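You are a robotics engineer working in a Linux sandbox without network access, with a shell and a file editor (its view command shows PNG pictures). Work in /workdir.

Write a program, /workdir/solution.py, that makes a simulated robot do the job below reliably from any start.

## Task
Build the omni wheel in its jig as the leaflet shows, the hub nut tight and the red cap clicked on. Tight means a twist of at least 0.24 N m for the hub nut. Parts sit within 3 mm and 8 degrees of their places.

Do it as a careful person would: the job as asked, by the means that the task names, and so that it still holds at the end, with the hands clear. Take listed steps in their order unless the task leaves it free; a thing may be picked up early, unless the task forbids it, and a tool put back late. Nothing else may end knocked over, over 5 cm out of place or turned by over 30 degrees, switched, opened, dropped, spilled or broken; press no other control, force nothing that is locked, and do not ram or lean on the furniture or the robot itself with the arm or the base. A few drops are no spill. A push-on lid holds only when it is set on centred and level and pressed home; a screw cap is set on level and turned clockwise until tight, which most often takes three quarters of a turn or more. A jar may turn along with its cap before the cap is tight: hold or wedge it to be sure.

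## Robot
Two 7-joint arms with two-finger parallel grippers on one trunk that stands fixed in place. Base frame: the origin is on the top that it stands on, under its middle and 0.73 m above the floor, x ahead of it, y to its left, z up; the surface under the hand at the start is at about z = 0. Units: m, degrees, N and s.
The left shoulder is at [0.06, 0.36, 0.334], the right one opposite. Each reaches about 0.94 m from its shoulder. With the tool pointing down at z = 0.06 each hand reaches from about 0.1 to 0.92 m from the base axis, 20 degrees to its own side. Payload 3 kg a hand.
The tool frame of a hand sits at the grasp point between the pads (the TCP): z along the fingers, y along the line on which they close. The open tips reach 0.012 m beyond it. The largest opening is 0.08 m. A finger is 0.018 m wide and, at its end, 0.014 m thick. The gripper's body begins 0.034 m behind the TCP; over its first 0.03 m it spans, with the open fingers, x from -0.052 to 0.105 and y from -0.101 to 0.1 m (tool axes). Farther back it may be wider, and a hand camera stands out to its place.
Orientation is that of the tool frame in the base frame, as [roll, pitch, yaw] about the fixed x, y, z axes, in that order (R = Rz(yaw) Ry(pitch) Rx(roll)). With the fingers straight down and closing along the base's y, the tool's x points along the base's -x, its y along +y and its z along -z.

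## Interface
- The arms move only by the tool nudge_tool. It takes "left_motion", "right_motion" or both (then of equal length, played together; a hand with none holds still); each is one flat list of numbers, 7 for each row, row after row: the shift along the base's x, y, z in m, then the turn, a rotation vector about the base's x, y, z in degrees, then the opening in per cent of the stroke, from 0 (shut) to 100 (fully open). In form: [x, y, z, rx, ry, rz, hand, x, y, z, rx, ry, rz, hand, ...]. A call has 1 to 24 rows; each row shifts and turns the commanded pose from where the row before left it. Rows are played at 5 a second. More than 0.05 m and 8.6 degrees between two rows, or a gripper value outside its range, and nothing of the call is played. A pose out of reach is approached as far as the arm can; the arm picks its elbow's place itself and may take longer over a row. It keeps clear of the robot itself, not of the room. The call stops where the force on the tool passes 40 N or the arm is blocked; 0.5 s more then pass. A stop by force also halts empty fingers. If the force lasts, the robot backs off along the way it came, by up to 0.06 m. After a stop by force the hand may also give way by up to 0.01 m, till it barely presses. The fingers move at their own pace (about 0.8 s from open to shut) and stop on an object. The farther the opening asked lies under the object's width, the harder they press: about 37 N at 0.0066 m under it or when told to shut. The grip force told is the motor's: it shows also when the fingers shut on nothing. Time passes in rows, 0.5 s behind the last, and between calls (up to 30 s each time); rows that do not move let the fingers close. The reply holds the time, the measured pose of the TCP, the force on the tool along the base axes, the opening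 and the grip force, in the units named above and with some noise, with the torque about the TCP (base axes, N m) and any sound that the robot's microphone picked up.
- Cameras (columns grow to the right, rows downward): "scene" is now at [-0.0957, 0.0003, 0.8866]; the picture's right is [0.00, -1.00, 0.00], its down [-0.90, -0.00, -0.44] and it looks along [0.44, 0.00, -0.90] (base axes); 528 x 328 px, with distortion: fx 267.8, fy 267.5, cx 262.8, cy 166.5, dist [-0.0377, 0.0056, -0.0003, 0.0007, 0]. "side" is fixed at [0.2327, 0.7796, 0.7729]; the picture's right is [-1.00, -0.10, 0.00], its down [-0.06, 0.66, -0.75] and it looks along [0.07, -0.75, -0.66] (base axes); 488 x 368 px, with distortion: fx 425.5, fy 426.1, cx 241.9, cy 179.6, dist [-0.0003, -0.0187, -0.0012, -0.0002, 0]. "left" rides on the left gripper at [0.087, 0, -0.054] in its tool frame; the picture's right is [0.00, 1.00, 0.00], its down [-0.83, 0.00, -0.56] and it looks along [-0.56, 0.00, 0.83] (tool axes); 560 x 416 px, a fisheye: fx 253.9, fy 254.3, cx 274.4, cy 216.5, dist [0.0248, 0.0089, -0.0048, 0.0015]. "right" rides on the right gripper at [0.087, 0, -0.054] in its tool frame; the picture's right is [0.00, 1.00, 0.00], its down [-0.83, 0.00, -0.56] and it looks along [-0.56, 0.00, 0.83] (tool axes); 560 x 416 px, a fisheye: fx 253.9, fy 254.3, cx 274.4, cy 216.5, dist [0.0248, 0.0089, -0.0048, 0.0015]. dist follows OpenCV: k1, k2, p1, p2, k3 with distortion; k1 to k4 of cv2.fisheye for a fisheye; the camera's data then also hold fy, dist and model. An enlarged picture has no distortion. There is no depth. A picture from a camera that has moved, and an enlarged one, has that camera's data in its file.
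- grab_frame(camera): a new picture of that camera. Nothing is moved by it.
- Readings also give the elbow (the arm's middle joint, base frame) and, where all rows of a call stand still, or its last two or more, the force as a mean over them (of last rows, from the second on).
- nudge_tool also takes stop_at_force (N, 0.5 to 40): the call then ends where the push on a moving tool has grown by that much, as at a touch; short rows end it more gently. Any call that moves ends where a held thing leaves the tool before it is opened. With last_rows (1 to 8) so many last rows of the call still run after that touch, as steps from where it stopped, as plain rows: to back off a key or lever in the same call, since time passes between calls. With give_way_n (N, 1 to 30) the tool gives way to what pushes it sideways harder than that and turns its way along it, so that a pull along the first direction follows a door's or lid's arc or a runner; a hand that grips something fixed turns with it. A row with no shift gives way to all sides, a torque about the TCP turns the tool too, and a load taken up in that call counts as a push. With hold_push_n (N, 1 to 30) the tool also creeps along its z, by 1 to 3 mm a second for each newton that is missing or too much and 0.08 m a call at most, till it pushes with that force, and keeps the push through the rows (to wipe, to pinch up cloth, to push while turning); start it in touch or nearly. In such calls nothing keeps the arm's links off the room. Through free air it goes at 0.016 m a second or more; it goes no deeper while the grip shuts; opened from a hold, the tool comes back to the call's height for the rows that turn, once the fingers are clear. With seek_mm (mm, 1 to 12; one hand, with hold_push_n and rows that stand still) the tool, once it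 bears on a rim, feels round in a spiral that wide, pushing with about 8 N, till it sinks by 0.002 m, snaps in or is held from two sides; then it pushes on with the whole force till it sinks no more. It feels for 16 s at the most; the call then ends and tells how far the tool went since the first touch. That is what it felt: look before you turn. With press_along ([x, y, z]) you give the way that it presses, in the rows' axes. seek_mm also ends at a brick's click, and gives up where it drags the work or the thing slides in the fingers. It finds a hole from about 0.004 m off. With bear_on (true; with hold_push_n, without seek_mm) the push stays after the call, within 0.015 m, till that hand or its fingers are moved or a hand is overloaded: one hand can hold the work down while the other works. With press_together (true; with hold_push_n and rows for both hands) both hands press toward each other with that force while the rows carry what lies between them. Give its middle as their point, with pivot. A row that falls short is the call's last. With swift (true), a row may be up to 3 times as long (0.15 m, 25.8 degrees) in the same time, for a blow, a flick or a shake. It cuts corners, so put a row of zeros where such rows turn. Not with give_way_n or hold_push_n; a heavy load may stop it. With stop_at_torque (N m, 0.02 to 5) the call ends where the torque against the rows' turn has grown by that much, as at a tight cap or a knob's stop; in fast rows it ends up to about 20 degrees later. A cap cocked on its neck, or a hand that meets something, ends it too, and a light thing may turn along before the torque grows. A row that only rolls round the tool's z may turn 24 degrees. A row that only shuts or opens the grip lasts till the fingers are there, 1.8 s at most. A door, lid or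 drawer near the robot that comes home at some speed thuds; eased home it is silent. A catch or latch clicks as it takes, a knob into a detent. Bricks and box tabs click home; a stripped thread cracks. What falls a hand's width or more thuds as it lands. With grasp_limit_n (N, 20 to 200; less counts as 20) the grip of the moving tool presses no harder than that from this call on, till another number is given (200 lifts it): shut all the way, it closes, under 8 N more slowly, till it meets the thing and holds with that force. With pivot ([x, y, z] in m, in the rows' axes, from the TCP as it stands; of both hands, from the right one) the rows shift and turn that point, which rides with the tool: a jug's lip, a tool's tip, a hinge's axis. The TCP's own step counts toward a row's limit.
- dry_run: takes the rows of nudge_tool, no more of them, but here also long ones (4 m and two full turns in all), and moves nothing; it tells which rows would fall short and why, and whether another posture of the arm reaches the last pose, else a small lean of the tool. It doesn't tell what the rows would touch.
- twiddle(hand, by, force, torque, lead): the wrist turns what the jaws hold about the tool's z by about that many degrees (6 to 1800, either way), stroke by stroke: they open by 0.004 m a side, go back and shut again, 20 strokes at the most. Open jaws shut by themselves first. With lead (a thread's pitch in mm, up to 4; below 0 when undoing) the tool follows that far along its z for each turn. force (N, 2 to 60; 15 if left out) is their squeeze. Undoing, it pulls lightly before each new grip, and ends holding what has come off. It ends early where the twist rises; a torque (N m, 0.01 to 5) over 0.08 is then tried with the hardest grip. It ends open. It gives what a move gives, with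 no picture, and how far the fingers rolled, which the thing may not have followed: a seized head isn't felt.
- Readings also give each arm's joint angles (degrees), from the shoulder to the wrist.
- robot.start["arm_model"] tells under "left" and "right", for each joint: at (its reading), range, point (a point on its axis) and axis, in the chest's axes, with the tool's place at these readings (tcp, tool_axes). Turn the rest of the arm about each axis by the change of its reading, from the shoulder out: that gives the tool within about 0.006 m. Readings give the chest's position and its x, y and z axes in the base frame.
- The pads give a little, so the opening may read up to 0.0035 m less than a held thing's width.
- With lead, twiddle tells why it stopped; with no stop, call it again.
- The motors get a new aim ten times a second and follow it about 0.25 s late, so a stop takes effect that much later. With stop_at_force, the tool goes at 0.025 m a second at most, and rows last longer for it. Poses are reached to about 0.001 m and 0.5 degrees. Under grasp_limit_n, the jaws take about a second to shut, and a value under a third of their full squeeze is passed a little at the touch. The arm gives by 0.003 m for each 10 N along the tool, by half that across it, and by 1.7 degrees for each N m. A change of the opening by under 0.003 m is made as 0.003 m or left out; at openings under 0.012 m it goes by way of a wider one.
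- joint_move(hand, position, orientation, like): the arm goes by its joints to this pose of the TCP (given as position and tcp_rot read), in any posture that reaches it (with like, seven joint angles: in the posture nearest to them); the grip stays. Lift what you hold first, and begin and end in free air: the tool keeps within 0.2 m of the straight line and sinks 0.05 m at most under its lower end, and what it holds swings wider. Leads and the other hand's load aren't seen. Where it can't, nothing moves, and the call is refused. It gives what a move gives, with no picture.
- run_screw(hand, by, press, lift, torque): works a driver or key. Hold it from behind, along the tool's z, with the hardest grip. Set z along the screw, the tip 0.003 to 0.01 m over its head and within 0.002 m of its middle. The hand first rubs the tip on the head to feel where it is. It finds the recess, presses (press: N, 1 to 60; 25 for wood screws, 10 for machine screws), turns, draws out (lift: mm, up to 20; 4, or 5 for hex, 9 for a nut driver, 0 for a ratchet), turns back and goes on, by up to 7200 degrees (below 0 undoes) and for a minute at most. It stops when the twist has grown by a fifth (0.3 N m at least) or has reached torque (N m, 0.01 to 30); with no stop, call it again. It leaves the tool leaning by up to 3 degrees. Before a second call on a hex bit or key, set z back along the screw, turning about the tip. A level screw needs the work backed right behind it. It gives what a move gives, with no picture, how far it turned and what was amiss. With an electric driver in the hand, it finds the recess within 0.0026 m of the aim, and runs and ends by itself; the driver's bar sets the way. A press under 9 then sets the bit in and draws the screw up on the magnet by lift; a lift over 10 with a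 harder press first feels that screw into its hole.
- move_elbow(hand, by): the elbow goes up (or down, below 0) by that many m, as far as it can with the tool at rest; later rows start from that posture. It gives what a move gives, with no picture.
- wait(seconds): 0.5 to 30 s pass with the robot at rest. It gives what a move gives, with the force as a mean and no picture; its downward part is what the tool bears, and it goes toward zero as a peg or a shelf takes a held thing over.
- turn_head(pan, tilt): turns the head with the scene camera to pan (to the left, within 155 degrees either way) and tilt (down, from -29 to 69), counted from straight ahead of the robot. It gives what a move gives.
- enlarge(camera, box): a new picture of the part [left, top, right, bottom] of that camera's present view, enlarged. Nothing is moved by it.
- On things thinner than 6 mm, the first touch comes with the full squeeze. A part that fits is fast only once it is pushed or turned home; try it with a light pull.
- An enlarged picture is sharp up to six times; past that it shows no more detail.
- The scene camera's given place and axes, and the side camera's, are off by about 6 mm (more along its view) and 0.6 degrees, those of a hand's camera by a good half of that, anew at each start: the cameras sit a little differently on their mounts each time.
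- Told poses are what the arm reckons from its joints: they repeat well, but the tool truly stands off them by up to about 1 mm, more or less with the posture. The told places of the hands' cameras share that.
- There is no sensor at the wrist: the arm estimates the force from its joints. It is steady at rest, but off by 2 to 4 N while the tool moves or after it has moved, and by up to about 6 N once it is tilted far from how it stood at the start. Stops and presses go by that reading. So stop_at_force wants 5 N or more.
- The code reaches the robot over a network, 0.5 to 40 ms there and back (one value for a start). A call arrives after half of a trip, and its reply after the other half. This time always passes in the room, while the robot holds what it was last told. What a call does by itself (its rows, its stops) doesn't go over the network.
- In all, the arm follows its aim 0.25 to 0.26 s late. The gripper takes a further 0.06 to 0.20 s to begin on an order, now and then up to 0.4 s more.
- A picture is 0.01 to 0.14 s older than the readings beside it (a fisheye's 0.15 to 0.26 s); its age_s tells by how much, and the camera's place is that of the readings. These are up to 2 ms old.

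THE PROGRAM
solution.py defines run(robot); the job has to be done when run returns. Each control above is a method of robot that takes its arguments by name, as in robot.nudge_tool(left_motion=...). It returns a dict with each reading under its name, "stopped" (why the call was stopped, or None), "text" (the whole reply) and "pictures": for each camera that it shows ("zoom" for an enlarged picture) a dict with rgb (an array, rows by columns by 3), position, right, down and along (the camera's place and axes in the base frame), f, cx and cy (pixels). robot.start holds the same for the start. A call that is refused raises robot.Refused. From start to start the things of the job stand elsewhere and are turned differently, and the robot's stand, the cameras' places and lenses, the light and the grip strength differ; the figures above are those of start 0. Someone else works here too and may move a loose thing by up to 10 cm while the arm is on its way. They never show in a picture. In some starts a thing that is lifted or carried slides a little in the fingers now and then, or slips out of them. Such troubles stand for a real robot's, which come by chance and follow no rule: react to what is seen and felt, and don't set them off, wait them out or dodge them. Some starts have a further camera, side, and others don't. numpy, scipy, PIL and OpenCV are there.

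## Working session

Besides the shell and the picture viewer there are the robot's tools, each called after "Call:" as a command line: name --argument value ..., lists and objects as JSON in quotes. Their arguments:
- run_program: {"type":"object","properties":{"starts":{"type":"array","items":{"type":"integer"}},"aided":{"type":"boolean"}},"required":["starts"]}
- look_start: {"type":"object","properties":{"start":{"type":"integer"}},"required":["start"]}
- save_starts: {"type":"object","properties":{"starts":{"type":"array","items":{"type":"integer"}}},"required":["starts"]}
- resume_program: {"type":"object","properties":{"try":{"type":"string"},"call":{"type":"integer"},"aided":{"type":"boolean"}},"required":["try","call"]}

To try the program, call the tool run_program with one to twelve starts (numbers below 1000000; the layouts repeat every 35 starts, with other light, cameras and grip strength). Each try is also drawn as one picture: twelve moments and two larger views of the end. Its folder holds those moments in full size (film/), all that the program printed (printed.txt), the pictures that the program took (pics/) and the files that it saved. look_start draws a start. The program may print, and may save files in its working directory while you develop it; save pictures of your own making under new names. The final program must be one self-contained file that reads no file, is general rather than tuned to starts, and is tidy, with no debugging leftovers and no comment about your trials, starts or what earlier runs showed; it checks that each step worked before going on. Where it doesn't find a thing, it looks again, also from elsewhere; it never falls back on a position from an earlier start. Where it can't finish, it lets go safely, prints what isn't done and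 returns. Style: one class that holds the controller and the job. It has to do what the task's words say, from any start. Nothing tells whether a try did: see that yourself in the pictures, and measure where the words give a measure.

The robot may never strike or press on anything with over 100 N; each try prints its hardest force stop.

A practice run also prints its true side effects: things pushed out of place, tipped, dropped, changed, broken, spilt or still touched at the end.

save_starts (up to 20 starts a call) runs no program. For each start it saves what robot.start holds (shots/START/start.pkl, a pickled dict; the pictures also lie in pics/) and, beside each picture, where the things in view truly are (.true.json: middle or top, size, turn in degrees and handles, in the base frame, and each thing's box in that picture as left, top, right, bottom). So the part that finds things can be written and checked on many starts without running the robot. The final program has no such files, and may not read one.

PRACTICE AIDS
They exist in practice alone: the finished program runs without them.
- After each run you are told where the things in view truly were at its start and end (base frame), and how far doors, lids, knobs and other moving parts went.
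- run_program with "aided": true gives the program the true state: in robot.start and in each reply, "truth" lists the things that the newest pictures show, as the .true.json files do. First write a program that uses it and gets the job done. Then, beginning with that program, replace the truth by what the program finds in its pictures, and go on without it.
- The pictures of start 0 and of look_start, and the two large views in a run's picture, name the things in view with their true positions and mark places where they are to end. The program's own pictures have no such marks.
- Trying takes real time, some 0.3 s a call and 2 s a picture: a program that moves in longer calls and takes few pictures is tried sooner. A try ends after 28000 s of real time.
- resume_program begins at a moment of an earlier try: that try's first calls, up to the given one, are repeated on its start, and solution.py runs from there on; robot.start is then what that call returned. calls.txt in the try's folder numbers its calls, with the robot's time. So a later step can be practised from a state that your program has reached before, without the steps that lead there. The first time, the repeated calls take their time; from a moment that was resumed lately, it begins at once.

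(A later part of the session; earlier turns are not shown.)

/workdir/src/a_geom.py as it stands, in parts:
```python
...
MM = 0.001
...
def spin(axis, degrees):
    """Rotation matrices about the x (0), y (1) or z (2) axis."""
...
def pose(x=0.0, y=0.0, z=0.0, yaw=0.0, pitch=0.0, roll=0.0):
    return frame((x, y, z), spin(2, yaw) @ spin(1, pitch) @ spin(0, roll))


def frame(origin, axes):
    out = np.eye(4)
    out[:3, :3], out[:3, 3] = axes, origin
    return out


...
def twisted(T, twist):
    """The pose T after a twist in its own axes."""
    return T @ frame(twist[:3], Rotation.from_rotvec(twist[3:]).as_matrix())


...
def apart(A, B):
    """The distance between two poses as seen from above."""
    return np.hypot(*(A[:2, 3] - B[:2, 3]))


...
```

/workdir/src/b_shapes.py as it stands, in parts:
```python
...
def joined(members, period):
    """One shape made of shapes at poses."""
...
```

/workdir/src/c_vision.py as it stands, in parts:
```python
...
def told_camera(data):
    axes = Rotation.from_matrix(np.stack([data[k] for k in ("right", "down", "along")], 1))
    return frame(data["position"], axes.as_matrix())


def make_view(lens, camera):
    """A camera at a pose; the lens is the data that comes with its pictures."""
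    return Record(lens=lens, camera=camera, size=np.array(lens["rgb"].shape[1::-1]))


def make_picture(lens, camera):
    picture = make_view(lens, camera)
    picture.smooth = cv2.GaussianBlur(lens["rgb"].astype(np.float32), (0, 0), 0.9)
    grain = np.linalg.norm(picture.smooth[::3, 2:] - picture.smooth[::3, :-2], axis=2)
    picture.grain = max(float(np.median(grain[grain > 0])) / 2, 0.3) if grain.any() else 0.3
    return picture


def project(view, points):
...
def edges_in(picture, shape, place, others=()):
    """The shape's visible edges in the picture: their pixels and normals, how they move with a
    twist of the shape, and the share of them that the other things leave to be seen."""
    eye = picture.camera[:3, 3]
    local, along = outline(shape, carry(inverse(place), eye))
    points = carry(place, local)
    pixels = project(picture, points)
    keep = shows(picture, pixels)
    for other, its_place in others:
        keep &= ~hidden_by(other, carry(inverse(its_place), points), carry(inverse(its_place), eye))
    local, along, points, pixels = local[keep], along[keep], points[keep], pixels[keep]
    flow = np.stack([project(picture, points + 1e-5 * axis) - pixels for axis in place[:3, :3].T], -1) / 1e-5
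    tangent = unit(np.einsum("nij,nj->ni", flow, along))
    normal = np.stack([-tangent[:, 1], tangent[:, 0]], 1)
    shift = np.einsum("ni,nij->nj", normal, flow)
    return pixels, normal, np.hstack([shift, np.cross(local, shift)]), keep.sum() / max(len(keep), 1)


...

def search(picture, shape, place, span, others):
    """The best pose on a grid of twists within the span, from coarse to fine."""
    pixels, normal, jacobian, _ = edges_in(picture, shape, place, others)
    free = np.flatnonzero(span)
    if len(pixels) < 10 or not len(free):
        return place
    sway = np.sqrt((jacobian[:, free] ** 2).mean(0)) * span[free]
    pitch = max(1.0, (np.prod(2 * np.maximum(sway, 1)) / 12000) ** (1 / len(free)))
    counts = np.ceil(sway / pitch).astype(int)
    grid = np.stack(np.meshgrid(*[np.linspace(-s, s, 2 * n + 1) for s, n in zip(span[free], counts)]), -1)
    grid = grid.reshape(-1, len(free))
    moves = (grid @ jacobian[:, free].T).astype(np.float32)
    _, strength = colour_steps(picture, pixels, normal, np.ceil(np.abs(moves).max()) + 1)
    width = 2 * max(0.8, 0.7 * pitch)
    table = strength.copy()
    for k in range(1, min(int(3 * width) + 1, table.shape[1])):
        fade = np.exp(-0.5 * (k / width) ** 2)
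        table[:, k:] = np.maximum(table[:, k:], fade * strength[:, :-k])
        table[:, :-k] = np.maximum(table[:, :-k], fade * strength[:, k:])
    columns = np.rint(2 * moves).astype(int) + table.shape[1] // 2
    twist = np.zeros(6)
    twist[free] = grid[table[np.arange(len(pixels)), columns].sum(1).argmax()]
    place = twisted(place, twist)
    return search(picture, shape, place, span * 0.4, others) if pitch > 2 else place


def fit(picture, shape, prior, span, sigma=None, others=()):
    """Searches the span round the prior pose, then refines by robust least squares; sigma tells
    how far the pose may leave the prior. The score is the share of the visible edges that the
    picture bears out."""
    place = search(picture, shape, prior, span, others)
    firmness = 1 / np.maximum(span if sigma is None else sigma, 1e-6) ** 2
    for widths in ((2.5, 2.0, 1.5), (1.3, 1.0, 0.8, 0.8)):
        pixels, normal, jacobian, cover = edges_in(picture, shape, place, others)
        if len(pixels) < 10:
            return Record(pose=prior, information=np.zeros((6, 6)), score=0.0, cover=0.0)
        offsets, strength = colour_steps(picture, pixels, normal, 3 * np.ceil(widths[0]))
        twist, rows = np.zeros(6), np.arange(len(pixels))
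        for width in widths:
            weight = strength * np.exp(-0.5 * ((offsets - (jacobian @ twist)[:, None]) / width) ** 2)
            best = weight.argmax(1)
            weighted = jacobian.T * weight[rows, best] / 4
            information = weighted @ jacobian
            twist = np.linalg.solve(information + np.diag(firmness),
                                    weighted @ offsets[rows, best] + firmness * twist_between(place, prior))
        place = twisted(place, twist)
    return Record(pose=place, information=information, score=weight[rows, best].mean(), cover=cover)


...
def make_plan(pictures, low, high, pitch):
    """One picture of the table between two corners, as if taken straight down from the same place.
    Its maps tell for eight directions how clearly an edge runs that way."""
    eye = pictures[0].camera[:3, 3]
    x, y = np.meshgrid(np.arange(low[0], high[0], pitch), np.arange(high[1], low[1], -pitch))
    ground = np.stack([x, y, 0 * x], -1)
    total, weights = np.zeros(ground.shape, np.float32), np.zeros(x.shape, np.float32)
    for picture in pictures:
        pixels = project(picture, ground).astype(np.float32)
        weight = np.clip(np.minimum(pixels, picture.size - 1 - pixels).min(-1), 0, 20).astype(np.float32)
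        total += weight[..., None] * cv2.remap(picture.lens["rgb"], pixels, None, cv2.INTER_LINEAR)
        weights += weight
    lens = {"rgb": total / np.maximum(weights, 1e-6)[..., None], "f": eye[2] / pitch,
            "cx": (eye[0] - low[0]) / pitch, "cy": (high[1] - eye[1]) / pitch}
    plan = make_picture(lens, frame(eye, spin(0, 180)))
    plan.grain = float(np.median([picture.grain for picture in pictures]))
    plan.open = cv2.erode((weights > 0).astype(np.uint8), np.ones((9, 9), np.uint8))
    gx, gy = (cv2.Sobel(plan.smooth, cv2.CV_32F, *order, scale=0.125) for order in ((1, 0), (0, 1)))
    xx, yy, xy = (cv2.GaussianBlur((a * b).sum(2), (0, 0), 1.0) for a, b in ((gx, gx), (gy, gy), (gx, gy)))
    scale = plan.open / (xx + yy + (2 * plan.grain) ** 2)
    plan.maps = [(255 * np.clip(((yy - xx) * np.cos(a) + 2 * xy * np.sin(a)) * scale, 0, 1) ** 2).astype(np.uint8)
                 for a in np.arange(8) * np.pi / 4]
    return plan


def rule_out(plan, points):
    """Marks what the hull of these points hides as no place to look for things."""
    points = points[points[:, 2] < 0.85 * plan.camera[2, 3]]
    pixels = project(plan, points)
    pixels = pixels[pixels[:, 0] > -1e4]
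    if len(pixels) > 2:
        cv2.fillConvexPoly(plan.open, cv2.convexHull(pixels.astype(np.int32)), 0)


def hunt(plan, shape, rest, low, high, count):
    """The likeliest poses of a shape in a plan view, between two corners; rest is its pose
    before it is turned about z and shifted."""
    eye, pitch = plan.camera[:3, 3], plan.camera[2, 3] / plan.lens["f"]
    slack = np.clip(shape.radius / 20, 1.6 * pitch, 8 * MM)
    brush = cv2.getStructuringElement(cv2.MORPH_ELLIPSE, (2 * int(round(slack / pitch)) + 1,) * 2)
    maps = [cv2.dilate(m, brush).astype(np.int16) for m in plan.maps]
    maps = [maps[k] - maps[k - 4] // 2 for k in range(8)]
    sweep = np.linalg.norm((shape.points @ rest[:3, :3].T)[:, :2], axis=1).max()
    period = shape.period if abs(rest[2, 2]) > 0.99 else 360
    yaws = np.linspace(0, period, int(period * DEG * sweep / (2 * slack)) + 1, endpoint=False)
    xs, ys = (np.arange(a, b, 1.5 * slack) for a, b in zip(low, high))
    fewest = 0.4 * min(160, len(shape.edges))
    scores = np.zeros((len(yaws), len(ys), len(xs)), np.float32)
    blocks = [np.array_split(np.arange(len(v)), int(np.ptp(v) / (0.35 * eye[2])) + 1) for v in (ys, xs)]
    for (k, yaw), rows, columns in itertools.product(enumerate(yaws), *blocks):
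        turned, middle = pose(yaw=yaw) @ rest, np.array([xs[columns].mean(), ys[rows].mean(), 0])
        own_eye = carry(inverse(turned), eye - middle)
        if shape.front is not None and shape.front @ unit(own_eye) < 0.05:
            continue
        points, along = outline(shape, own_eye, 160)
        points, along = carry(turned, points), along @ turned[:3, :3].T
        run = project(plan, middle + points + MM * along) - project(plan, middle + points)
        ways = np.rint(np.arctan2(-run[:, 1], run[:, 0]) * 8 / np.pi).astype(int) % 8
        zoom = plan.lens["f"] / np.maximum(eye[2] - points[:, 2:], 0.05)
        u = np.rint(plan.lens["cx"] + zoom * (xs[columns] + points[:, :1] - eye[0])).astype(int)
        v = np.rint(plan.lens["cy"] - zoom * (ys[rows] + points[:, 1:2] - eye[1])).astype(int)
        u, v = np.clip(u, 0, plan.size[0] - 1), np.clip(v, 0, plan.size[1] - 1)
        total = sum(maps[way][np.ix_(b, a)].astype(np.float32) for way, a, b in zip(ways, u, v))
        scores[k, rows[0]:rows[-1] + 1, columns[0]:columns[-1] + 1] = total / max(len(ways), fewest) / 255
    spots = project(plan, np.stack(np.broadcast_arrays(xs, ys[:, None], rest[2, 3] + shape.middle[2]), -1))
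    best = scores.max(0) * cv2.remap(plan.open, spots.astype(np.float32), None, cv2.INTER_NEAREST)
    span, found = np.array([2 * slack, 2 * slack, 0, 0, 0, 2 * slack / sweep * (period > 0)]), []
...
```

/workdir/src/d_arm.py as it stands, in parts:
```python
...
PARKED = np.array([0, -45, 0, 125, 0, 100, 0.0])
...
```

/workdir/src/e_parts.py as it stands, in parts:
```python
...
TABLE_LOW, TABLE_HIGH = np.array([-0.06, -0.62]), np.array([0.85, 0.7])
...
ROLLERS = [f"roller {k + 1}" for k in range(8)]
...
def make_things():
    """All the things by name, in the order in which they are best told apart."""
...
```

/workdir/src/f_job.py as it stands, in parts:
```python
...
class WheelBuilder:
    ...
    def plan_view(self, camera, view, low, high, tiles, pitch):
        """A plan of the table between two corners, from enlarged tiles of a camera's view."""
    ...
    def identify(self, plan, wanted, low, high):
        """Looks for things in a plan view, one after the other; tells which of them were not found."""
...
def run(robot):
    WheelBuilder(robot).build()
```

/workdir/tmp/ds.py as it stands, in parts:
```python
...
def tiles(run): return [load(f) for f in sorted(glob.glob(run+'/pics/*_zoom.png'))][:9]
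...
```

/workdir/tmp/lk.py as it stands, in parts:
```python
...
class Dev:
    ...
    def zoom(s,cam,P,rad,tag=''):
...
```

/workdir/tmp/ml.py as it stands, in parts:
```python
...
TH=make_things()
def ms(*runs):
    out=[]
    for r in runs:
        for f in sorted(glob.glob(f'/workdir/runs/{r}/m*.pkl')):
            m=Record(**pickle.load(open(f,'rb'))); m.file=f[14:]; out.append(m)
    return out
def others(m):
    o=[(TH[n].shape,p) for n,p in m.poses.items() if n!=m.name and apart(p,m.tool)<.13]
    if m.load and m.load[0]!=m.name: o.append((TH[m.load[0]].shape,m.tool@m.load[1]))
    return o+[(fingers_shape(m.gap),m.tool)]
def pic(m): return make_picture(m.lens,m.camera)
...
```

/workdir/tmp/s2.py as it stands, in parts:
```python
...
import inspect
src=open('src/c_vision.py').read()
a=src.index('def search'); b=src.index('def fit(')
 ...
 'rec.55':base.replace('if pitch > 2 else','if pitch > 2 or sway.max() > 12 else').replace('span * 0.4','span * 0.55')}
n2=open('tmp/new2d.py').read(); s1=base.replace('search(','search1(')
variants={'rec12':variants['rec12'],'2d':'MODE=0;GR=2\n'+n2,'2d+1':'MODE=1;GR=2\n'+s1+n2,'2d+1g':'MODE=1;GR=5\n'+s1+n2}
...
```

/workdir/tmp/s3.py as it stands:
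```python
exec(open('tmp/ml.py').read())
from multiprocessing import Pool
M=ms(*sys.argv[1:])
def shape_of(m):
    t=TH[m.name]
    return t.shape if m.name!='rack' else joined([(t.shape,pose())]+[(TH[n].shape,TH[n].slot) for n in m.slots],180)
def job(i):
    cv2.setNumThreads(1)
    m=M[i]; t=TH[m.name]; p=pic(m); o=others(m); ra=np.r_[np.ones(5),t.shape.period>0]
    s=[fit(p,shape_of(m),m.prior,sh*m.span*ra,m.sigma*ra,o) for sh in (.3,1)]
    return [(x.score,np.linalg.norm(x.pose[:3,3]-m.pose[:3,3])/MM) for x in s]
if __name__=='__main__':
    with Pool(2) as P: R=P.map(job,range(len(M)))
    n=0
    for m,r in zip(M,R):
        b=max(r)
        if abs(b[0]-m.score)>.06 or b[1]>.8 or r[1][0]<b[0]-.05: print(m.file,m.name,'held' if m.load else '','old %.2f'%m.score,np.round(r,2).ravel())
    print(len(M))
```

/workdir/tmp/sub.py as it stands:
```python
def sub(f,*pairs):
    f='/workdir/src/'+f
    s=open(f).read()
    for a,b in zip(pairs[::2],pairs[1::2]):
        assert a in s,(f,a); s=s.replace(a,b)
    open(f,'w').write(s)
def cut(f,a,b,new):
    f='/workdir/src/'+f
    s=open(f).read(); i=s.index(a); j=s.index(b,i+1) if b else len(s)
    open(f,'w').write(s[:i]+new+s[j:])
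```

```bash
cd /workdir && python3 - <<'E'
exec(open('tmp/sub.py').read())
f='c_vision.py'
sub(f,'''def make_picture(lens, camera):
    picture = make_view(lens, camera)
    picture.smooth = cv2.GaussianBlur(lens["rgb"].astype(np.float32), (0, 0), 0.9)
    grain = np.linalg.norm(picture.smooth[::3, 2:] - picture.smooth[::3, :-2], axis=2)
    picture.grain = max(float(np.median(grain[grain > 0])) / 2, 0.3) if grain.any() else 0.3
    return picture
''','''def make_picture(lens, camera, grain=None):
    """A view with its picture. Its maps tell for eight directions how clearly an edge runs that way."""
    picture = make_view(lens, camera)
    picture.smooth = cv2.GaussianBlur(lens["rgb"].astype(np.float32), (0, 0), 0.9)
    steps = np.linalg.norm(picture.smooth[::3, 2:] - picture.smooth[::3, :-2], axis=2)
    picture.grain = grain or max(float(np.median(np.append(steps[steps > 0], 0))) / 2, 0.3)
    gx, gy = (cv2.Sobel(picture.smooth, cv2.CV_32F, *order, scale=0.125) for order in ((1, 0), (0, 1)))
    xx, yy, xy = (cv2.GaussianBlur((a * b).sum(2), (0, 0), 1.0) for a, b in ((gx, gx), (gy, gy), (gx, gy)))
    scale = 1 / (xx + yy + (2 * picture.grain) ** 2)
    picture.maps = [(255 * np.clip(((yy - xx) * np.cos(a) + 2 * xy * np.sin(a)) * scale, 0, 1) ** 2).astype(np.uint8)
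                    for a in np.arange(8) * np.pi / 4]
    return picture


def widened(maps, radius):
    brush = cv2.getStructuringElement(cv2.MORPH_ELLIPSE, (2 * int(radius) + 1,) * 2)
    return [cv2.dilate(one, brush) for one in maps]


def map_for(runs):
    """The edge map that each direction in a picture belongs to."""
    return np.rint(np.arctan2(-runs[:, 1], runs[:, 0]) * 8 / np.pi).astype(int) % 8
''',
'''    """The shape's visible edges in the picture: their pixels and normals, how they move with a
    twist of the shape, and the share of them that the other things leave to be seen."""''',
'''    """The shape's visible edges in the picture: their pixels and directions, how they move with a
    twist of the shape, and the share of them that the other things leave to be seen."""''',
'''    normal = np.stack([-tangent[:, 1], tangent[:, 0]], 1)
    shift = np.einsum("ni,nij->nj", normal, flow)
    return pixels, normal, np.hstack([shift, np.cross(local, shift)]), keep.sum() / max(len(keep), 1)
''','''    motion = np.concatenate([flow, np.cross(local[:, None], flow)], 2)
    return pixels, tangent, motion, keep.sum() / max(len(keep), 1)
''',
'''        pixels, normal, jacobian, cover = edges_in(picture, shape, place, others)
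        if len(pixels) < 10:
            return Record(pose=prior, information=np.zeros((6, 6)), score=0.0, cover=0.0)
''','''        pixels, tangent, motion, cover = edges_in(picture, shape, place, others)
        if len(pixels) < 10:
            return Record(pose=prior, information=np.zeros((6, 6)), score=0.0, cover=0.0)
        normal = np.stack([-tangent[:, 1], tangent[:, 0]], 1)
        jacobian = np.einsum("ni,nij->nj", normal, motion)
''',
'''    """One picture of the table between two corners, as if taken straight down from the same place.
    Its maps tell for eight directions how clearly an edge runs that way."""''',
'''    """One picture of the table between two corners, as if taken straight down from the same place."""''',
'''    brush = cv2.getStructuringElement(cv2.MORPH_ELLIPSE, (2 * int(round(slack / pitch)) + 1,) * 2)
    maps = [cv2.dilate(m, brush).astype(np.int16) for m in plan.maps]
    maps = [maps[k] - maps[k - 4] // 2 for k in range(8)]
''','''    maps = np.array(widened(plan.maps, round(slack / pitch)), np.int16)
    maps -= np.roll(maps, 4, axis=0) // 2
''',
'''        run = project(plan, middle + points + MM * along) - project(plan, middle + points)
        ways = np.rint(np.arctan2(-run[:, 1], run[:, 0]) * 8 / np.pi).astype(int) % 8
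''','''        ways = map_for(project(plan, middle + points + MM * along) - project(plan, middle + points))
''')
cut(f,'def search(','def fit(','''def search(picture, shape, place, span, others):
    """The best pose on a grid of twists within the span, from coarse to fine."""
    pixels, tangent, motion, _ = edges_in(picture, shape, place, others)
    free = np.flatnonzero(span)
    if len(pixels) < 10 or not len(free):
        return place
    sway = np.sqrt((motion[..., free] ** 2).sum(1).mean(0)) * span[free]
    pitch = max(2.0, (np.prod(2 * np.maximum(sway, 2)) / 12000) ** (1 / len(free)))
    counts = np.ceil(sway / pitch).astype(int)
    grid = np.stack(np.meshgrid(*[np.linspace(-s, s, 2 * n + 1) for s, n in zip(span[free], counts)]), -1)
    grid = grid.reshape(-1, len(free))
    u, v = (np.clip(np.rint(pixels[:, k] + grid @ motion[:, k, free].T), 0, picture.size[k] - 1).astype(int)
            for k in (0, 1))
    window = np.s_[v.min():v.max() + 1, u.min():u.max() + 1]
    maps = np.array([cv2.GaussianBlur(one, (0, 0), pitch / 2)
                     for one in widened([one[window] for one in picture.maps], pitch / 2)])
    twist = np.zeros(6)
    twist[free] = grid[maps[map_for(tangent), v - v.min(), u - u.min()].sum(1).argmax()]
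    place = twisted(place, twist)
    return search(picture, shape, place, span * 0.4, others) if sway.max() > 15 else place


''')
cut(f,'    plan = make_picture(lens, frame(eye, spin(0, 180)))','def rule_out','''    plan = make_picture(lens, frame(eye, spin(0, 180)), float(np.median([picture.grain for picture in pictures])))
    plan.open = cv2.erode((weights > 0).astype(np.uint8), np.ones((9, 9), np.uint8))
    plan.maps = [one * plan.open for one in plan.maps]
    return plan


''')
E
OMP_NUM_THREADS=1 OPENBLAS_NUM_THREADS=1 python3 tmp/s3.py '019*' '018*' > tmp/o.txt; wc -l tmp/o.txt; cut -c5- tmp/o.txt | head -90
```

```text
140 tmp/o.txt
start1/m010.pkl hub  old 0.48 [0.59 0.97 0.64 1.09]
start1/m038.pkl rack  old 0.64 [0.52 1.3  0.53 1.36]
start1/m052.pkl hub held old 0.48 [0.42 0.81 0.4  0.72]
start1/m066.pkl rack  old 0.78 [0.72 1.07 0.72 1.07]
start1/m088.pkl hub held old 0.47 [0.43 0.72 0.55 0.69]
start1/m093.pkl cap  old 0.35 [0.9  0.97 0.9  0.97]
start1/m096.pkl cap held old 0.69 [0.56 1.72 0.57 1.7 ]
start1/m098.pkl cap  old 0.69 [0.63 2.61 0.6  0.11]
start11/m003.pkl jig  old 0.75 [ 0.38 10.2   0.81  1.16]
start11/m014.pkl hub  old 0.64 [0.65 1.17 0.62 0.39]
start11/m018.pkl hub held old 0.58 [0.58 1.19 0.58 1.19]
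start11/m025.pkl roller 3  old 0.74 [0.72 0.04 0.58 2.66]
start11/m054.pkl hub held old 0.49 [0.47 0.91 0.49 1.02]
start11/m102.pkl cap held old 0.75 [0.58 1.39 0.58 1.4 ]
start15/m002.pkl jig  old 0.84 [0.85 0.   0.79 0.88]
start15/m006.pkl jig  old 0.82 [0.5  4.14 0.76 0.82]
start15/m008.pkl jig  old 0.85 [0.85 0.   0.79 1.03]
start15/m011.pkl hub held old 0.77 [0.72 0.64 0.61 0.89]
start15/m013.pkl hub  old 0.72 [0.73 0.83 0.71 0.96]
start15/m051.pkl hub held old 0.47 [0.47 0.09 0.38 0.32]
start15/m053.pkl rack  old 0.68 [0.58 1.44 0.59 1.42]
start15/m065.pkl rack  old 0.79 [0.76 0.89 0.76 0.89]
start15/m071.pkl rack  old 0.76 [0.74 2.6  0.74 2.6 ]
start15/m092.pkl hub held old 0.54 [0.45 0.2  0.43 0.32]
start19/m042.pkl roller 7  old 0.70 [0.65 0.09 0.48 2.79]
start19/m052.pkl hub held old 0.50 [0.37 0.82 0.36 0.91]
start19/m054.pkl rack  old 0.76 [0.68 0.96 0.69 0.98]
start19/m085.pkl hub held old 0.62 [0.53 0.87 0.49 0.45]
start19/m091.pkl hub held old 0.64 [0.52 0.9  0.54 0.9 ]
start19/m098.pkl cap held old 0.67 [0.59 1.47 0.59 1.47]
start22/m002.pkl jig  old 0.84 [0.49 4.25 0.75 0.82]
start22/m008.pkl jig  old 0.72 [0.35 9.01 0.79 0.73]
start22/m044.pkl roller 3 held old 0.74 [0.76 1.01 0.52 2.73]
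start22/m054.pkl hub held old 0.47 [0.46 1.28 0.5  0.99]
start22/m068.pkl rack  old 0.81 [0.75 0.94 0.74 0.94]
start22/m101.pkl cap held old 0.76 [0.56 1.79 0.56 2.03]
start24/m002.pkl jig  old 0.77 [0.77 0.01 0.69 0.77]
start24/m024.pkl roller 4  old 0.61 [0.61 0.01 0.54 0.62]
start24/m042.pkl roller 2  old 0.69 [0.69 0.02 0.55 0.11]
start24/m048.pkl yellow carrier  old 0.34 [0.25 2.9  0.34 2.39]
start24/m049.pkl yellow carrier  old 0.31 [0.33 2.28 0.31 0.12]
start3/m002.pkl jig  old 0.78 [0.75 1.57 0.76 1.57]
start3/m009.pkl hub  old 0.72 [0.7  1.44 0.65 0.86]
start3/m011.pkl hub held old 0.77 [0.68 0.41 0.7  0.55]
start3/m013.pkl hub  old 0.74 [0.59 0.98 0.64 2.12]
start3/m019.pkl rack  old 0.70 [0.6  1.61 0.6  1.58]
start3/m046.pkl hub held old 0.68 [0.59 0.42 0.59 0.42]
start3/m094.pkl cap  old 0.26 [0.33 3.13 0.74 3.88]
start3/m095.pkl cap  old 0.27 [0.37 2.7  0.74 3.33]
start30/m001.pkl jig  old 0.82 [0.56 6.06 0.85 1.34]
start30/m006.pkl jig  old 0.80 [0.79 0.   0.72 0.7 ]
start30/m011.pkl hub held old 0.75 [0.75 0.02 0.65 0.54]
start30/m013.pkl hub held old 0.78 [0.66 0.7  0.66 0.71]
start30/m032.pkl roller 3 held old 0.90 [0.83 0.02 0.83 0.02]
start30/m038.pkl roller 3  old 0.14 [ 0.13 12.19  0.12 10.31]
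start30/m047.pkl roller 2 held old 0.60 [0.44 2.28 0.   2.15]
start30/m048.pkl roller 2 held old 0.52 [0.41 0.12 0.   2.72]
start30/m072.pkl rack  old 0.76 [0.71 1.1  0.71 1.1 ]
start30/m081.pkl roller 1 held old 0.91 [0.84 0.03 0.83 0.01]
start30/m090.pkl roller 3  old 0.12 [ 0.14  2.47  0.14 21.09]
start30/m091.pkl roller 3  old 0.12 [ 0.12  6.18  0.13 15.5 ]
start34/m006.pkl jig  old 0.86 [0.86 0.   0.79 0.79]
start34/m014.pkl hub held old 0.81 [0.81 0.02 0.68 0.47]
start34/m015.pkl hub held old 0.81 [0.81 0.01 0.73 0.21]
start34/m016.pkl hub held old 0.82 [0.76 0.08 0.67 0.51]
start34/m022.pkl hub held old 0.72 [0.65 0.38 0.65 0.39]
start34/m041.pkl roller 3 held old 0.66 [0.71 1.29 0.55 6.7 ]
start34/m043.pkl rack  old 0.76 [0.72 1.27 0.72 1.27]
start34/m053.pkl blue cover  old 0.50 [0.74 1.59 0.78 1.65]
start34/m059.pkl hub held old 0.46 [0.46 0.01 0.41 0.19]
start34/m061.pkl rack  old 0.77 [0.67 0.92 0.67 0.92]
start4/m002.pkl jig  old 0.81 [0.81 0.   0.75 0.76]
start4/m006.pkl jig  old 0.81 [0.78 1.32 0.73 1.12]
start4/m008.pkl jig  old 0.82 [0.75 0.93 0.75 0.93]
start4/m013.pkl hub  old 0.68 [0.56 0.13 0.57 0.13]
start4/m014.pkl hub held old 0.74 [0.57 1.28 0.61 1.75]
start4/m016.pkl hub  old 0.70 [0.65 1.59 0.7  1.28]
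start4/m040.pkl rack  old 0.78 [0.75 1.04 0.75 1.04]
start4/m058.pkl roller 2  old 0.70 [0.72 0.03 0.56 0.59]
start4/m095.pkl cap  old 0.21 [0.2  3.75 0.68 2.87]
start4/m096.pkl cap  old 0.25 [0.2  3.21 0.66 2.48]
start6/m002.pkl jig  old 0.85 [0.76 0.88 0.76 0.89]
start6/m008.pkl jig  old 0.78 [0.72 0.46 0.76 1.09]
start6/m011.pkl hub held old 0.71 [0.78 1.88 0.67 2.4 ]
start6/m013.pkl hub  old 0.75 [0.66 0.67 0.75 1.77]
start6/m017.pkl hub held old 0.63 [0.6  1.23 0.6  1.19]
start6/m036.pkl roller 7  old 0.76 [0.76 0.01 0.39 4.17]
start6/m042.pkl roller 2  old 0.66 [0.68 0.01 0.48 4.42]
start6/m051.pkl hub held old 0.49 [0.47 1.16 0.45 1.01]
start6/m062.pkl roller 5 held old 0.89 [0.83 0.03 0.83 0.03]
```

```bash
cd /workdir && cat > tmp/s3.py <<'E'
exec(open('tmp/ml.py').read())
from multiprocessing import Pool
import os
if os.environ.get('V'): exec(open(os.environ['V']).read())
M=ms(*sys.argv[1:])
def shape_of(m):
    t=TH[m.name]
    return t.shape if m.name!='rack' else joined([(t.shape,pose())]+[(TH[n].shape,TH[n].slot) for n in m.slots],180)
def job(i):
    cv2.setNumThreads(1)
    m=M[i]; t=TH[m.name]; p=pic(m); o=others(m); ra=np.r_[np.ones(5),t.shape.period>0]
    s=[fit(p,shape_of(m),m.prior,sh*m.span*ra,m.sigma*ra,o) for sh in (.3,1)]
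    return [(x.score,np.linalg.norm(x.pose[:3,3]-m.pose[:3,3])/MM) for x in s]
if __name__=='__main__':
    t0=time.time()
    with Pool(2) as P: R=P.map(job,range(len(M)))
    G={}
    for m,r in zip(M,R):
        b=max(r); G.setdefault((m.name.split()[-1] if 'roller' not in m.name else 'roller',bool(m.load)),[]).append((b[0]-m.score,r[1][0]-b[0]))
        if os.environ.get('L') and b[0]<m.score-.06: print(m.file,m.name,'held' if m.load else '','old %.2f'%m.score,np.round(r,2).ravel())
    for k,v in sorted(G.items()):
        v=np.array(v); print(k,len(v),'mean %.3f worse %d better %d widefail %d'%(v[:,0].mean(),(v[:,0]<-.04).sum(),(v[:,0]>.04).sum(),(v[:,1]<-.05).sum()))
    print(len(M),time.time()-t0)
E
cat > tmp/v1.py <<'E'
_mp=make_picture
def make_picture(lens,camera,grain=None):
    p=_mp(lens,camera,grain)
    gx, gy = (cv2.Sobel(p.smooth, cv2.CV_32F, *order, scale=0.125) for order in ((1, 0), (0, 1)))
    xx, yy, xy = ((a * b).sum(2) for a, b in ((gx, gx), (gy, gy), (gx, gy)))
    mag=xx+yy; th=.5*np.arctan2(2*xy,xx-yy); n=np.stack([np.cos(th),np.sin(th)],-1)
    g=np.stack(np.meshgrid(np.arange(p.size[0]),np.arange(p.size[1])),-1).astype(np.float32)
    ridge=(mag>=cv2.remap(mag,g+n,None,cv2.INTER_LINEAR))&(mag>=cv2.remap(mag,g-n,None,cv2.INTER_LINEAR))
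    p.maps=[m*ridge for m in p.maps]
    return p
E
python3 - <<'E'
s=open('/workdir/old/src2/c_vision.py').read()
a=s.index('def search'); b=s.index('def fit(')
one=s[a:b].replace('search(','search1(').replace("    pixels, normal, jacobian, _ = edges_in(picture, shape, place, others)\n","    pixels, tangent, motion, _ = edges_in(picture, shape, place, others)\n    normal = np.stack([-tangent[:, 1], tangent[:, 0]], 1)\n    jacobian = np.einsum('ni,nij->nj', normal, motion)\n")
s=open('/workdir/src/c_vision.py').read()
a=s.index('def search'); b=s.index('def fit(')
two=s[a:b].replace("return search(picture, shape, place, span * 0.4, others) if sway.max() > 15 else place","return search1(picture, shape, place, span * 0.4, others)").replace("    pitch = max(2.0","    if sway.max()<15: return search1(picture, shape, place, span, others)\n    pitch = max(2.0")
open('/workdir/tmp/v2.py','w').write(one+two)
E
export OMP_NUM_THREADS=1 OPENBLAS_NUM_THREADS=1; V=tmp/v1.py python3 tmp/s3.py '019*'; V=tmp/v2.py python3 tmp/s3.py '019*'
```

```text
('cap', False) 30 mean 0.081 worse 0 better 5 widefail 0
('cap', True) 7 mean -0.022 worse 2 better 0 widefail 0
('carrier', False) 77 mean -0.000 worse 0 better 0 widefail 0
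('carrier', True) 117 mean 0.001 worse 0 better 0 widefail 0
('cover', False) 64 mean 0.005 worse 0 better 1 widefail 0
('cover', True) 37 mean -0.002 worse 0 better 0 widefail 0
('hub', False) 39 mean -0.002 worse 1 better 0 widefail 2
('hub', True) 75 mean -0.000 worse 6 better 2 widefail 6
('jig', False) 96 mean -0.001 worse 4 better 4 widefail 3
('jig', True) 12 mean -0.001 worse 0 better 0 widefail 0
('nut', False) 64 mean 0.001 worse 0 better 0 widefail 0
('nut', True) 16 mean 0.002 worse 0 better 0 widefail 0
('rack', False) 93 mean -0.006 worse 8 better 1 widefail 0
('roller', False) 279 mean -0.001 worse 1 better 0 widefail 5
('roller', True) 104 mean -0.011 worse 16 better 3 widefail 4
1110 96.20375728607178
('cap', False) 30 mean 0.080 worse 0 better 5 widefail 0
('cap', True) 7 mean -0.020 worse 2 better 0 widefail 0
('carrier', False) 77 mean 0.000 worse 0 better 0 widefail 0
('carrier', True) 117 mean 0.001 worse 0 better 0 widefail 0
('cover', False) 64 mean -0.000 worse 0 better 0 widefail 0
('cover', True) 37 mean -0.000 worse 0 better 0 widefail 0
('hub', False) 39 mean -0.001 worse 1 better 1 widefail 1
('hub', True) 75 mean 0.001 worse 4 better 4 widefail 6
('jig', False) 96 mean 0.002 worse 1 better 4 widefail 1
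('jig', True) 12 mean -0.000 worse 0 better 0 widefail 0
('nut', False) 64 mean 0.000 worse 0 better 0 widefail 0
('nut', True) 16 mean 0.002 worse 0 better 0 widefail 0
('rack', False) 93 mean 0.000 worse 1 better 1 widefail 0
('roller', False) 279 mean -0.000 worse 0 better 0 widefail 12
('roller', True) 104 mean -0.007 worse 14 better 3 widefail 3
1110 84.58206415176392
```

```bash
cd /workdir && cat tmp/tr.py | head -30; ls runs/019_start24/pics | head -14; cat runs/019_start24/pics/002*.json | head -c 600; ls tmp/*.py; ls runs | wc -l; du -sh runs; df -h /workdir | tail -1
```

```text
import json,glob,pickle,numpy as np
def truth(s):
    T={}
    for f in glob.glob(f'shots/{s}/pics/*.true.json'):
        for t in json.load(open(f))['things']:
            T[(t['name'],tuple(t['centre']))]=t
    return list(T.values())
if __name__=='__main__':
  for s in range(35):
    T=truth(s); d=pickle.load(open(f'shots/{s}/start.pkl','rb'))
    o=f'{s:2d} '
    for n in ['wheel hub','roller carrier','carrier cover','hub nut','hub cap','wheel leaflet']:
        for t in T:
            if t['name']==n: o+=f"{n.split()[1][:4]}({t['centre'][0]:.2f},{t['centre'][1]:.2f},{t['yaw']:.0f}) "
    R=[t for t in T if t['name']=='wheel roller']
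    c=np.mean([t['centre'] for t in R],0)
    o+=f"R{len(R)}({c[0]:.2f},{c[1]:.2f},{R[0]['yaw']:.0f})"
    oth=set(t['name'] for t in T)-{'wheel hub','roller carrier','carrier cover','hub nut','hub cap','wheel leaflet','wheel roller'}
    print(o,oth or '')
    #print('    ',d['left_position'],d['right_position'],d['chest position'],d['head pan, tilt'], d['left_tcp_rot'], d['right_tcp_rot'])
000_left.json
000_left.png
000_right.json
000_right.png
000_scene.json
000_scene.png
000_side.json
000_side.png
008_scene.json
008_scene.png
009_zoom.json
009_zoom.png
010_zoom.json
010_zoom.png
tmp/d1.py
tmp/d2.py
tmp/ds.py
tmp/f_job_016.py
tmp/fake.py
tmp/geo1.py
tmp/geo2.py
tmp/geo3.py
tmp/geo4.py
tmp/geo5.py
tmp/geo6.py
tmp/h1.py
tmp/h2.py
tmp/h3.py
tmp/h4.py
tmp/h5.py
tmp/lay.py
tmp/lk.py
tmp/ml.py
tmp/mm.py
tmp/mont.py
tmp/new2d.py
tmp/rf.py
tmp/s1.py
tmp/s2.py
tmp/s3.py
tmp/slides.py
tmp/sub.py
tmp/t1.py
tmp/tr.py
tmp/v1.py
tmp/v2.py
tmp/why.py
42
3.0G	runs
/dev/vda        252G  4.6G   77G   6% /cat: 'runs/019_start24/pics/002*.json': No such file or directory
```

```bash
cd /workdir && cat tmp/fake.py; for d in runs/*; do n=$(ls $d/pics 2>/dev/null | grep -c zoom.png); echo -n "${d#runs/}:$n "; done
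```

```text
"""kinematic fake: python3 tmp/fake.py layouts... [move=N]"""
import sys,pickle,time,glob,os,copy
os.chdir('/workdir')
for f in sorted(glob.glob('/workdir/src/[a-z]_*.py')): exec(open(f).read())
LAY=pickle.load(open('tmp/layouts.pkl','rb'))
LAY[22].setdefault('nut',pose(.13,-.49))
os.makedirs('/tmp/fk',exist_ok=True); os.chdir('/tmp/fk')
class Fake:
    class Refused(Exception): pass
    def __init__(s,lay):
        s.start=pickle.load(open(f'/workdir/shots/{lay}/start.pkl','rb')); s.q={h:np.array(s.start[h+'_joint angles']) for h in HANDS}; s.g={h:.08 for h in HANDS}; s.t=0
        s.T=make_things(); s.P=dict(LAY[lay]); s.held={h:None for h in HANDS}; s.notes=[]
        for n in ROLLERS: s.P[n]=s.P['rack']@s.T[n].slot
        s.start={**s.start,**s.reply()}
    def reply(s,**k):
        d=dict(time=s.t,stopped=None,text='every row is in reach')
        for h in HANDS:
            T=forward(h,s.q[h])[0]
            if s.held[h]: s.P[s.held[h][0]]=T@s.held[h][1]
            d.update({h+'_position':T[:3,3],h+'_tcp_rot':Rotation.from_matrix(T[:3,:3]).as_euler('xyz',degrees=True),h+'_joint angles':s.q[h],h+'_finger_gap':s.g[h],h+'_gripper_force':0.,h+'_force':[0,0,0.],h+'_ft_torque':[0,0,0.]})
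        d.update(k); return d
    def wait(s,seconds): s.t+=seconds; return s.reply()
    def turn_head(s,**k): return s.reply()
    def grab_frame(s,**k): return s.reply()
    def dry_run(s,**k): return s.reply()
    def joint_move(s,hand,position,orientation,like): s.t+=1+np.abs(s.q[hand]-like).max()/60; s.q[hand]=np.array(like); return s.reply()
    def nudge_tool(s,left_motion=None,right_motion=None,**k):
        h='left' if left_motion else 'right'; R=np.reshape(left_motion or right_motion,(-1,7)); T=forward(h,s.q[h])[0]
        for r in R:
            T=frame(T[:3,3]+r[:3],Rotation.from_rotvec(r[3:6],degrees=True).as_matrix()@T[:3,:3]); s.t+=.2
            if np.abs(r[:6]).max()>1e-6:
                C=np.concatenate([postures(h,T),solve_arm(h,T,s.q[h][6]+np.linspace(-3,3,13)).reshape(-1,7)]); C=C[((C>LOWEST)&(C<HIGHEST)).all(1)]
                c=np.abs(C-s.q[h]).max(1) if len(C) else np.array([999])
                if c.min()>25: s.notes.append('jump%d@%s'%(c.min(),T[:3,3].round(2)))
                if len(C): s.q[h]=C[c.argmin()]
        s.t+=.5; o=R[-1,6]*.0008
        if s.held[h] and o>s.g[h]:
            n=s.held[h][0]; s.held[h]=None; s.P[n]=raised(s.P[n],-s.fall(n))
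        if not s.held[h]:
            s.g[h]=o
            if o==0:
                for n,t in s.T.items():
                    for g in getattr(t,'grips',[])+getattr(t,'movers',[]):
                        if any(is_within(L@g.pose,T,spread(3,3,3,4,4,16 if not t.shape.period else 4)) for L in likenesses(t.shape,s.P[n])):
                            s.held[h]=(n,inverse(T)@s.P[n]); s.g[h]=g.width-.001
        return s.reply()
    def fall(s,n): return s.T[n].let_go if s.P[n][2,3]>.02 else 0
def solve_mount(S,g): return np.zeros(6),g
class B(WheelBuilder):
    def dump(s,k): pass
    def log(s,*w):
        if w[0] in('pick','set down','FAILED','fit'): s.ev.append(w)
        if VERB: WheelBuilder.log(s,*w)
    def measure(s,hand,thing,prior,span,sigma):
        box=box_round(s.view(hand),carry(prior,thing.shape.points),4*MM+span[:3].max())
        if box is None: raise RuntimeError('not facing '+thing.name)
        p=nearest_likeness(thing.shape,s.robot.P[thing.name],prior); ok=apart(p,prior)<span[:3].max()*1.5+.002
        return Record(pose=p if ok else prior,score=.8 if ok else .1,cover=1,information=None,picture=Record(tool=s.tool(hand),camera=pose()))
    def survey(s,wanted):
        s.park()
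        for n in wanted: s.put(s.things[n],s.robot.P[n])
        return []
    def screw_on(s,hand,goal): s.glide(hand,goal); s.let_go(hand); return True
    def press_on(s,hand,goal): s.glide(hand,goal); s.let_go(hand); return True
    def set_down(s,hand): return WheelBuilder.set_down(s,hand)
def shove(F,rng):
    n=rng.choice([n for n in F.P if n not in ROLLERS+['jig','leaflet','rack']])
    for k in range(200):
        a=rng.uniform(0,360); p=pose(*(rng.uniform(.05,.1)*spin(2,a)[:2,0]))@F.P[n]; pts=carry(p,F.T[n].shape.points)
        if from_trunk(pts).min()>-.01 and p[0,3]>0 and all(F.T[m].shape.distance(carry(inverse(q),pts)).min()>.008 for m,q in F.P.items() if m!=n):
            F.P[n]=p; return f'{n}->{p[:2,3].round(2)}'
VERB='v' in sys.argv
if __name__=='__main__':
  for a in sys.argv[1:]:
    if not a.isdigit(): continue
    t0=time.process_time(); F=Fake(int(a)%35); mv=''
    if int(a)>=35: rng=np.random.default_rng(int(a)); mv=[shove(F,rng) for k in range(3)]
    b=B(F); b.ev=[]
    import io,contextlib
    with contextlib.redirect_stdout(io.StringIO()) as o: b.build()
    print(a,'%.0fs cpu%.0f'%(F.t,time.process_time()-t0),o.getvalue()[:75].strip(),mv,[(e[0][0],e[1],e[2][0] if e[0]!='set down' else '',round(float(e[-1]),1)) for e in b.ev if e[0]=='set down' or e[0]!='FAILED' and e[-1]>3.5],F.notes,flush=True)
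003_start0:1 004_start0:13 005_start0:41 006_start0:22 007_start0:4 008_start0:0 009_start0:9 009_start12:9 009_start2:9 010_start39:9 010_start43:9 010_start44:9 010_start46:9 010_start49:9 010_start51:9 010_start57:9 010_start60:9 010_start66:9 011_start0:0 012_start0:0 013_start0:64 014_start0:67 015_start0:17 015_start3:89 016_start26:100 017_start26:4 018_start12:115 018_start24:29 018_start34:102 018_start6:100 019_start1:116 019_start11:117 019_start15:127 019_start19:109 019_start22:120 019_start24:92 019_start3:130 019_start30:131 019_start34:96 019_start4:131 019_start6:107 019_start8:106 
```

```bash
cd /workdir && cat runs/019_start24/pics/009_zoom.json | tr -d ' \n' | head -c 700; echo; cat runs/019_start24/pics/008_scene.json | tr -d ' \n' | head -c 700; echo
python3 - <<'E'
exec(open('tmp/sub.py').read())
f='c_vision.py'
cut(f,'def make_picture','def widened','''def make_picture(lens, camera, grain=None):
    """A view with its picture. Its maps tell for eight directions how clearly an edge runs that way."""
    picture = make_view(lens, camera)
    picture.smooth = cv2.GaussianBlur(lens["rgb"].astype(np.float32), (0, 0), 0.9)
    steps = np.linalg.norm(picture.smooth[::3, 2:] - picture.smooth[::3, :-2], axis=2)
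    picture.grain = grain or max(float(np.median(np.append(steps[steps > 0], 0))) / 2, 0.3)
    gx, gy = (cv2.Sobel(picture.smooth, cv2.CV_32F, *order, scale=0.125) for order in ((1, 0), (0, 1)))
    xx, yy, xy = ((a * b).sum(2) for a, b in ((gx, gx), (gy, gy), (gx, gy)))
    angle, grid = np.arctan2(2 * xy, xx - yy) / 2, np.indices(xx.shape, np.float32)[::-1]
    crest = np.all([xx + yy >= cv2.remap(xx + yy, *(grid + [sign * np.cos(angle), sign * np.sin(angle)]), cv2.INTER_LINEAR)
                    for sign in (1, -1)], 0)
    xx, yy, xy = (cv2.GaussianBlur(one, (0, 0), 1.0) for one in (xx, yy, xy))
    scale = crest / (xx + yy + (2 * picture.grain) ** 2)
    picture.maps = [(255 * np.clip(((yy - xx) * np.cos(a) + 2 * xy * np.sin(a)) * scale, 0, 1) ** 2).astype(np.uint8)
                    for a in np.arange(8) * np.pi / 4]
    return picture


''')
E
cat > tmp/sv.py <<'E'
"""offline survey on recorded tiles"""
exec(open('tmp/ml.py').read()); exec(open('src/f_job.py').read())
import json,os
from multiprocessing import Pool
if os.environ.get('V'): exec(open(os.environ['V']).read())
LAY=pickle.load(open('tmp/layouts.pkl','rb'))
def load(f):
    d=json.load(open(f)); d['rgb']=cv2.imread(f[:-4]+'png')[:,:,::-1].copy(); return d
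class S(WheelBuilder):
    def __init__(s,d):
        s.things=make_things(); s.state={'time':0}; s.out=[]
        s.tiles=[load(f) for f in sorted(glob.glob(d+'/pics/*zoom.json'))[:9]]
    def log(s,*w): s.out.append(w)
    def joints(s,h): return PARKED
    def enlarge(s,c,b): d=s.tiles.pop(0); return make_picture(d,told_camera(d))
def job(d):
    cv2.setNumThreads(1); s=S(d); v=s.tiles[0]; t0=time.time()
    plan=s.plan_view('scene',make_view(v,told_camera(v)),TABLE_LOW,TABLE_HIGH,3,1.25*MM)
    os.chdir('/tmp'); miss=s.identify(plan,[n for n in s.things if n not in ROLLERS],TABLE_LOW,TABLE_HIGH)
    L=LAY[int(d.split('start')[1])%35]
    bad=[n for n,t in s.things.items() if n in L and t.pose is not None and apart(t.pose,L[n])>.035]
    sc=[(w[1],w[2:]) for w in s.out]
    hs=' '.join('%s:%s'%(n[0]+n.split()[-1][:2],'/'.join(x.split('(')[0].lstrip('0') for x in h[:2])) for n,h in sc)
    return '%s miss %s BAD %s %s %.0fs'%(d.split('start')[1],miss,bad,hs,time.time()-t0)
if __name__=='__main__':
    D=[os.path.abspath(d) for p in sys.argv[1:] for d in sorted(glob.glob('runs/'+p))]
    with Pool(2) as P:
        for r in P.map(job,D): print(r)
E
export OMP_NUM_THREADS=1 OPENBLAS_NUM_THREADS=1; python3 tmp/sv.py '019*' '010*'
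```

```text
{"position":[-0.0956,-0.0001,0.8867],"right":[-0.0012,-1.0,0.0],"down":[-0.8994,0.0011,-0.437],"along":[0.437,-0.0005,-0.8994],"f":883.4,"cx":784.0,"cy":388.7,"age_s":0.046}
{"position":[-0.0956,-0.0001,0.8867],"right":[-0.0012,-1.0,0.0],"down":[-0.8994,0.0011,-0.437],"along":[0.437,-0.0005,-0.8994],"f":214.1,"cx":262.8,"cy":166.5,"fy":213.9,"dist":[-0.0377,0.0056,-0.0003,0.0007,0],"model":"radial","age_s":0.05}
1 miss [] BAD [] lle:.70g/.51g jji:.76g/.47g rra:.71g/.54g bco:.83b/.79y yco:.86y/.60y bca:.76y/.74b yca:.81y/.27g cca:.83r/.68g hhu:.68g/.48g nnu:.77g/.45g 14s
11 miss ['yellow carrier'] BAD [] lle:.71g/.54g jji:.67g/.44g rra:.64g/.49g bco:.81b/.73y yco:.80y/.54b bca:.68b/.24g yca:.25g/.23g cca:.81r/.59g hhu:.57g/.44g nnu:.70g/.44g 14s
15 miss ['yellow carrier'] BAD ['yellow cover'] lle:.63g/.43g jji:.75g/.44g rra:.69g/.53g bco:.85b/.74g yco:.80g/.60y bca:.71b/.60g yca:.61g/.24g cca:.86r/.64g hhu:.69g/.47g nnu:.71g/.51y 13s
19 miss [] BAD [] lle:.53g/.41g jji:.65g/.47g rra:.69g/.50g bco:.83b/.74y yco:.82y/.57y bca:.70b/.70y yca:.76y/.25g cca:.83r/.63g hhu:.64g/.46g nnu:.73g/.37g 14s
22 miss ['cap', 'nut'] BAD [] lle:.62g/.49g jji:.83g/.51g rra:.69g/.53g bco:.82b/.79y yco:.87y/.56y bca:.72b/.70y yca:.77y/.31g cca:.55g/.50g hhu:.68g/.50g nnu:.45g/.44g 13s
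24 miss ['yellow carrier'] BAD ['yellow cover'] lle:.59g/.47g jji:.77g/.42g rra:.69g/.49g bco:.78b/.78g yco:.83g/.60y bca:.68b/.62g yca:.61g/.26g cca:.78r/.65g hhu:.62g/.50g nnu:.73g/.54y 14s
3 miss [] BAD [] lle:.63g/.48g jji:.70g/.46g rra:.62g/.48g bco:.83b/.77y yco:.83y/.62y bca:.72b/.67y yca:.74y/.26g cca:.82r/.65g hhu:.69g/.46g nnu:.75g/.41g 14s
30 miss [] BAD [] lle:.76g/.53g jji:.77g/.47g rra:.73g/.54g bco:.84b/.76y yco:.82y/.58b bca:.72b/.64y yca:.70y/.28g cca:.85r/.70g hhu:.66g/.52g nnu:.75g/.41g 14s
34 miss [] BAD [] lle:.61g/.48g jji:.84g/.55g rra:.68g/.54g bco:.81b/.79y yco:.86y/.56b bca:.74b/.66y yca:.72y/.30g cca:.86r/.69g hhu:.76g/.48g nnu:.77g/.41g 15s
4 miss [] BAD [] lle:.60g/.47g jji:.73g/.47g rra:.51g/.45g bco:.75b/.74y yco:.80y/.54y bca:.66b/.64y yca:.73y/.28g cca:.87r/.60g hhu:.63g/.47g nnu:.74g/.45g 16s
6 miss [] BAD [] lle:.64g/.47g jji:.77g/.51g rra:.69g/.50g bco:.86b/.74y yco:.80y/.61y bca:.72y/.68b yca:.78y/.27g cca:.84r/.57g hhu:.58g/.44g nnu:.66g/.42g 14s
8 miss [] BAD [] lle:.70g/.48g jji:.73g/.50y rra:.67g/.47g bco:.81b/.76y yco:.81y/.65y bca:.73b/.71y yca:.78y/.26g cca:.83r/.64g hhu:.63g/.48g nnu:.70g/.43g 14s
39 miss [] BAD [] lle:.64g/.48g jji:.80g/.47g rra:.62g/.51g bco:.80b/.77y yco:.83y/.58y bca:.71b/.70y yca:.77y/.27g cca:.81r/.62g hhu:.61g/.49g nnu:.74g/.42g 14s
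43 miss [] BAD [] lle:.62g/.47g jji:.72g/.47g rra:.69g/.52g bco:.87b/.76y yco:.82y/.58y bca:.75b/.70y yca:.77y/.26g cca:.83r/.65g hhu:.67g/.48g nnu:.71g/.41g 14s
44 miss ['yellow carrier'] BAD [] lle:.65g/.48g jji:.67g/.49g rra:.65g/.49g bco:.77b/.73y yco:.80y/.58b bca:.69b/.30g yca:.30g/.29g cca:.81r/.67g hhu:.73g/.52g nnu:.74g/.42g 13s
46 miss ['yellow carrier'] BAD [] lle:.64g/.46g jji:.76g/.52g rra:.60g/.49g bco:.78b/.69y yco:.75y/.52b bca:.69b/.28g yca:.28g/.27g cca:.86r/.63g hhu:.58g/.48g nnu:.75g/.42g 14s
49 miss ['nut'] BAD [] lle:.64g/.55g jji:.73g/.56g rra:.66g/.52g bco:.77y/.77b yco:.84y/.60y bca:.69b/.66y yca:.73y/.27g cca:.87r/.53g hhu:.57g/.49g nnu:.55g/.40g 14s
51 miss [] BAD [] lle:.61g/.44g jji:.81g/.50g rra:.72g/.55g bco:.86b/.85y yco:.90y/.60y bca:.73b/.72y yca:.77y/.30g cca:.88r/.61g hhu:.68g/.48g nnu:.74g/.42g 14s
57 miss ['cap', 'nut'] BAD [] lle:.64g/.46g jji:.75g/.49g rra:.73g/.55g bco:.85b/.79y yco:.86y/.64y bca:.73b/.70y yca:.77y/.26g cca:.58g/.57g hhu:.64g/.51g nnu:.44g/.40g 14s
60 miss [] BAD [] lle:.64g/.51g jji:.82g/.56g rra:.66g/.55g bco:.76y/.76b yco:.83y/.51b bca:.70b/.60y yca:.67y/.28g cca:.88r/.70g hhu:.67g/.48g nnu:.71g/.43g 13s
66 miss [] BAD [] lle:.76g/.61g jji:.78g/.56g rra:.66g/.55g bco:.81b/.69y yco:.76y/.58y bca:.71b/.65y yca:.71y/.31g cca:.85r/.56g hhu:.63g/.52g nnu:.62g/.40g 14s
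```

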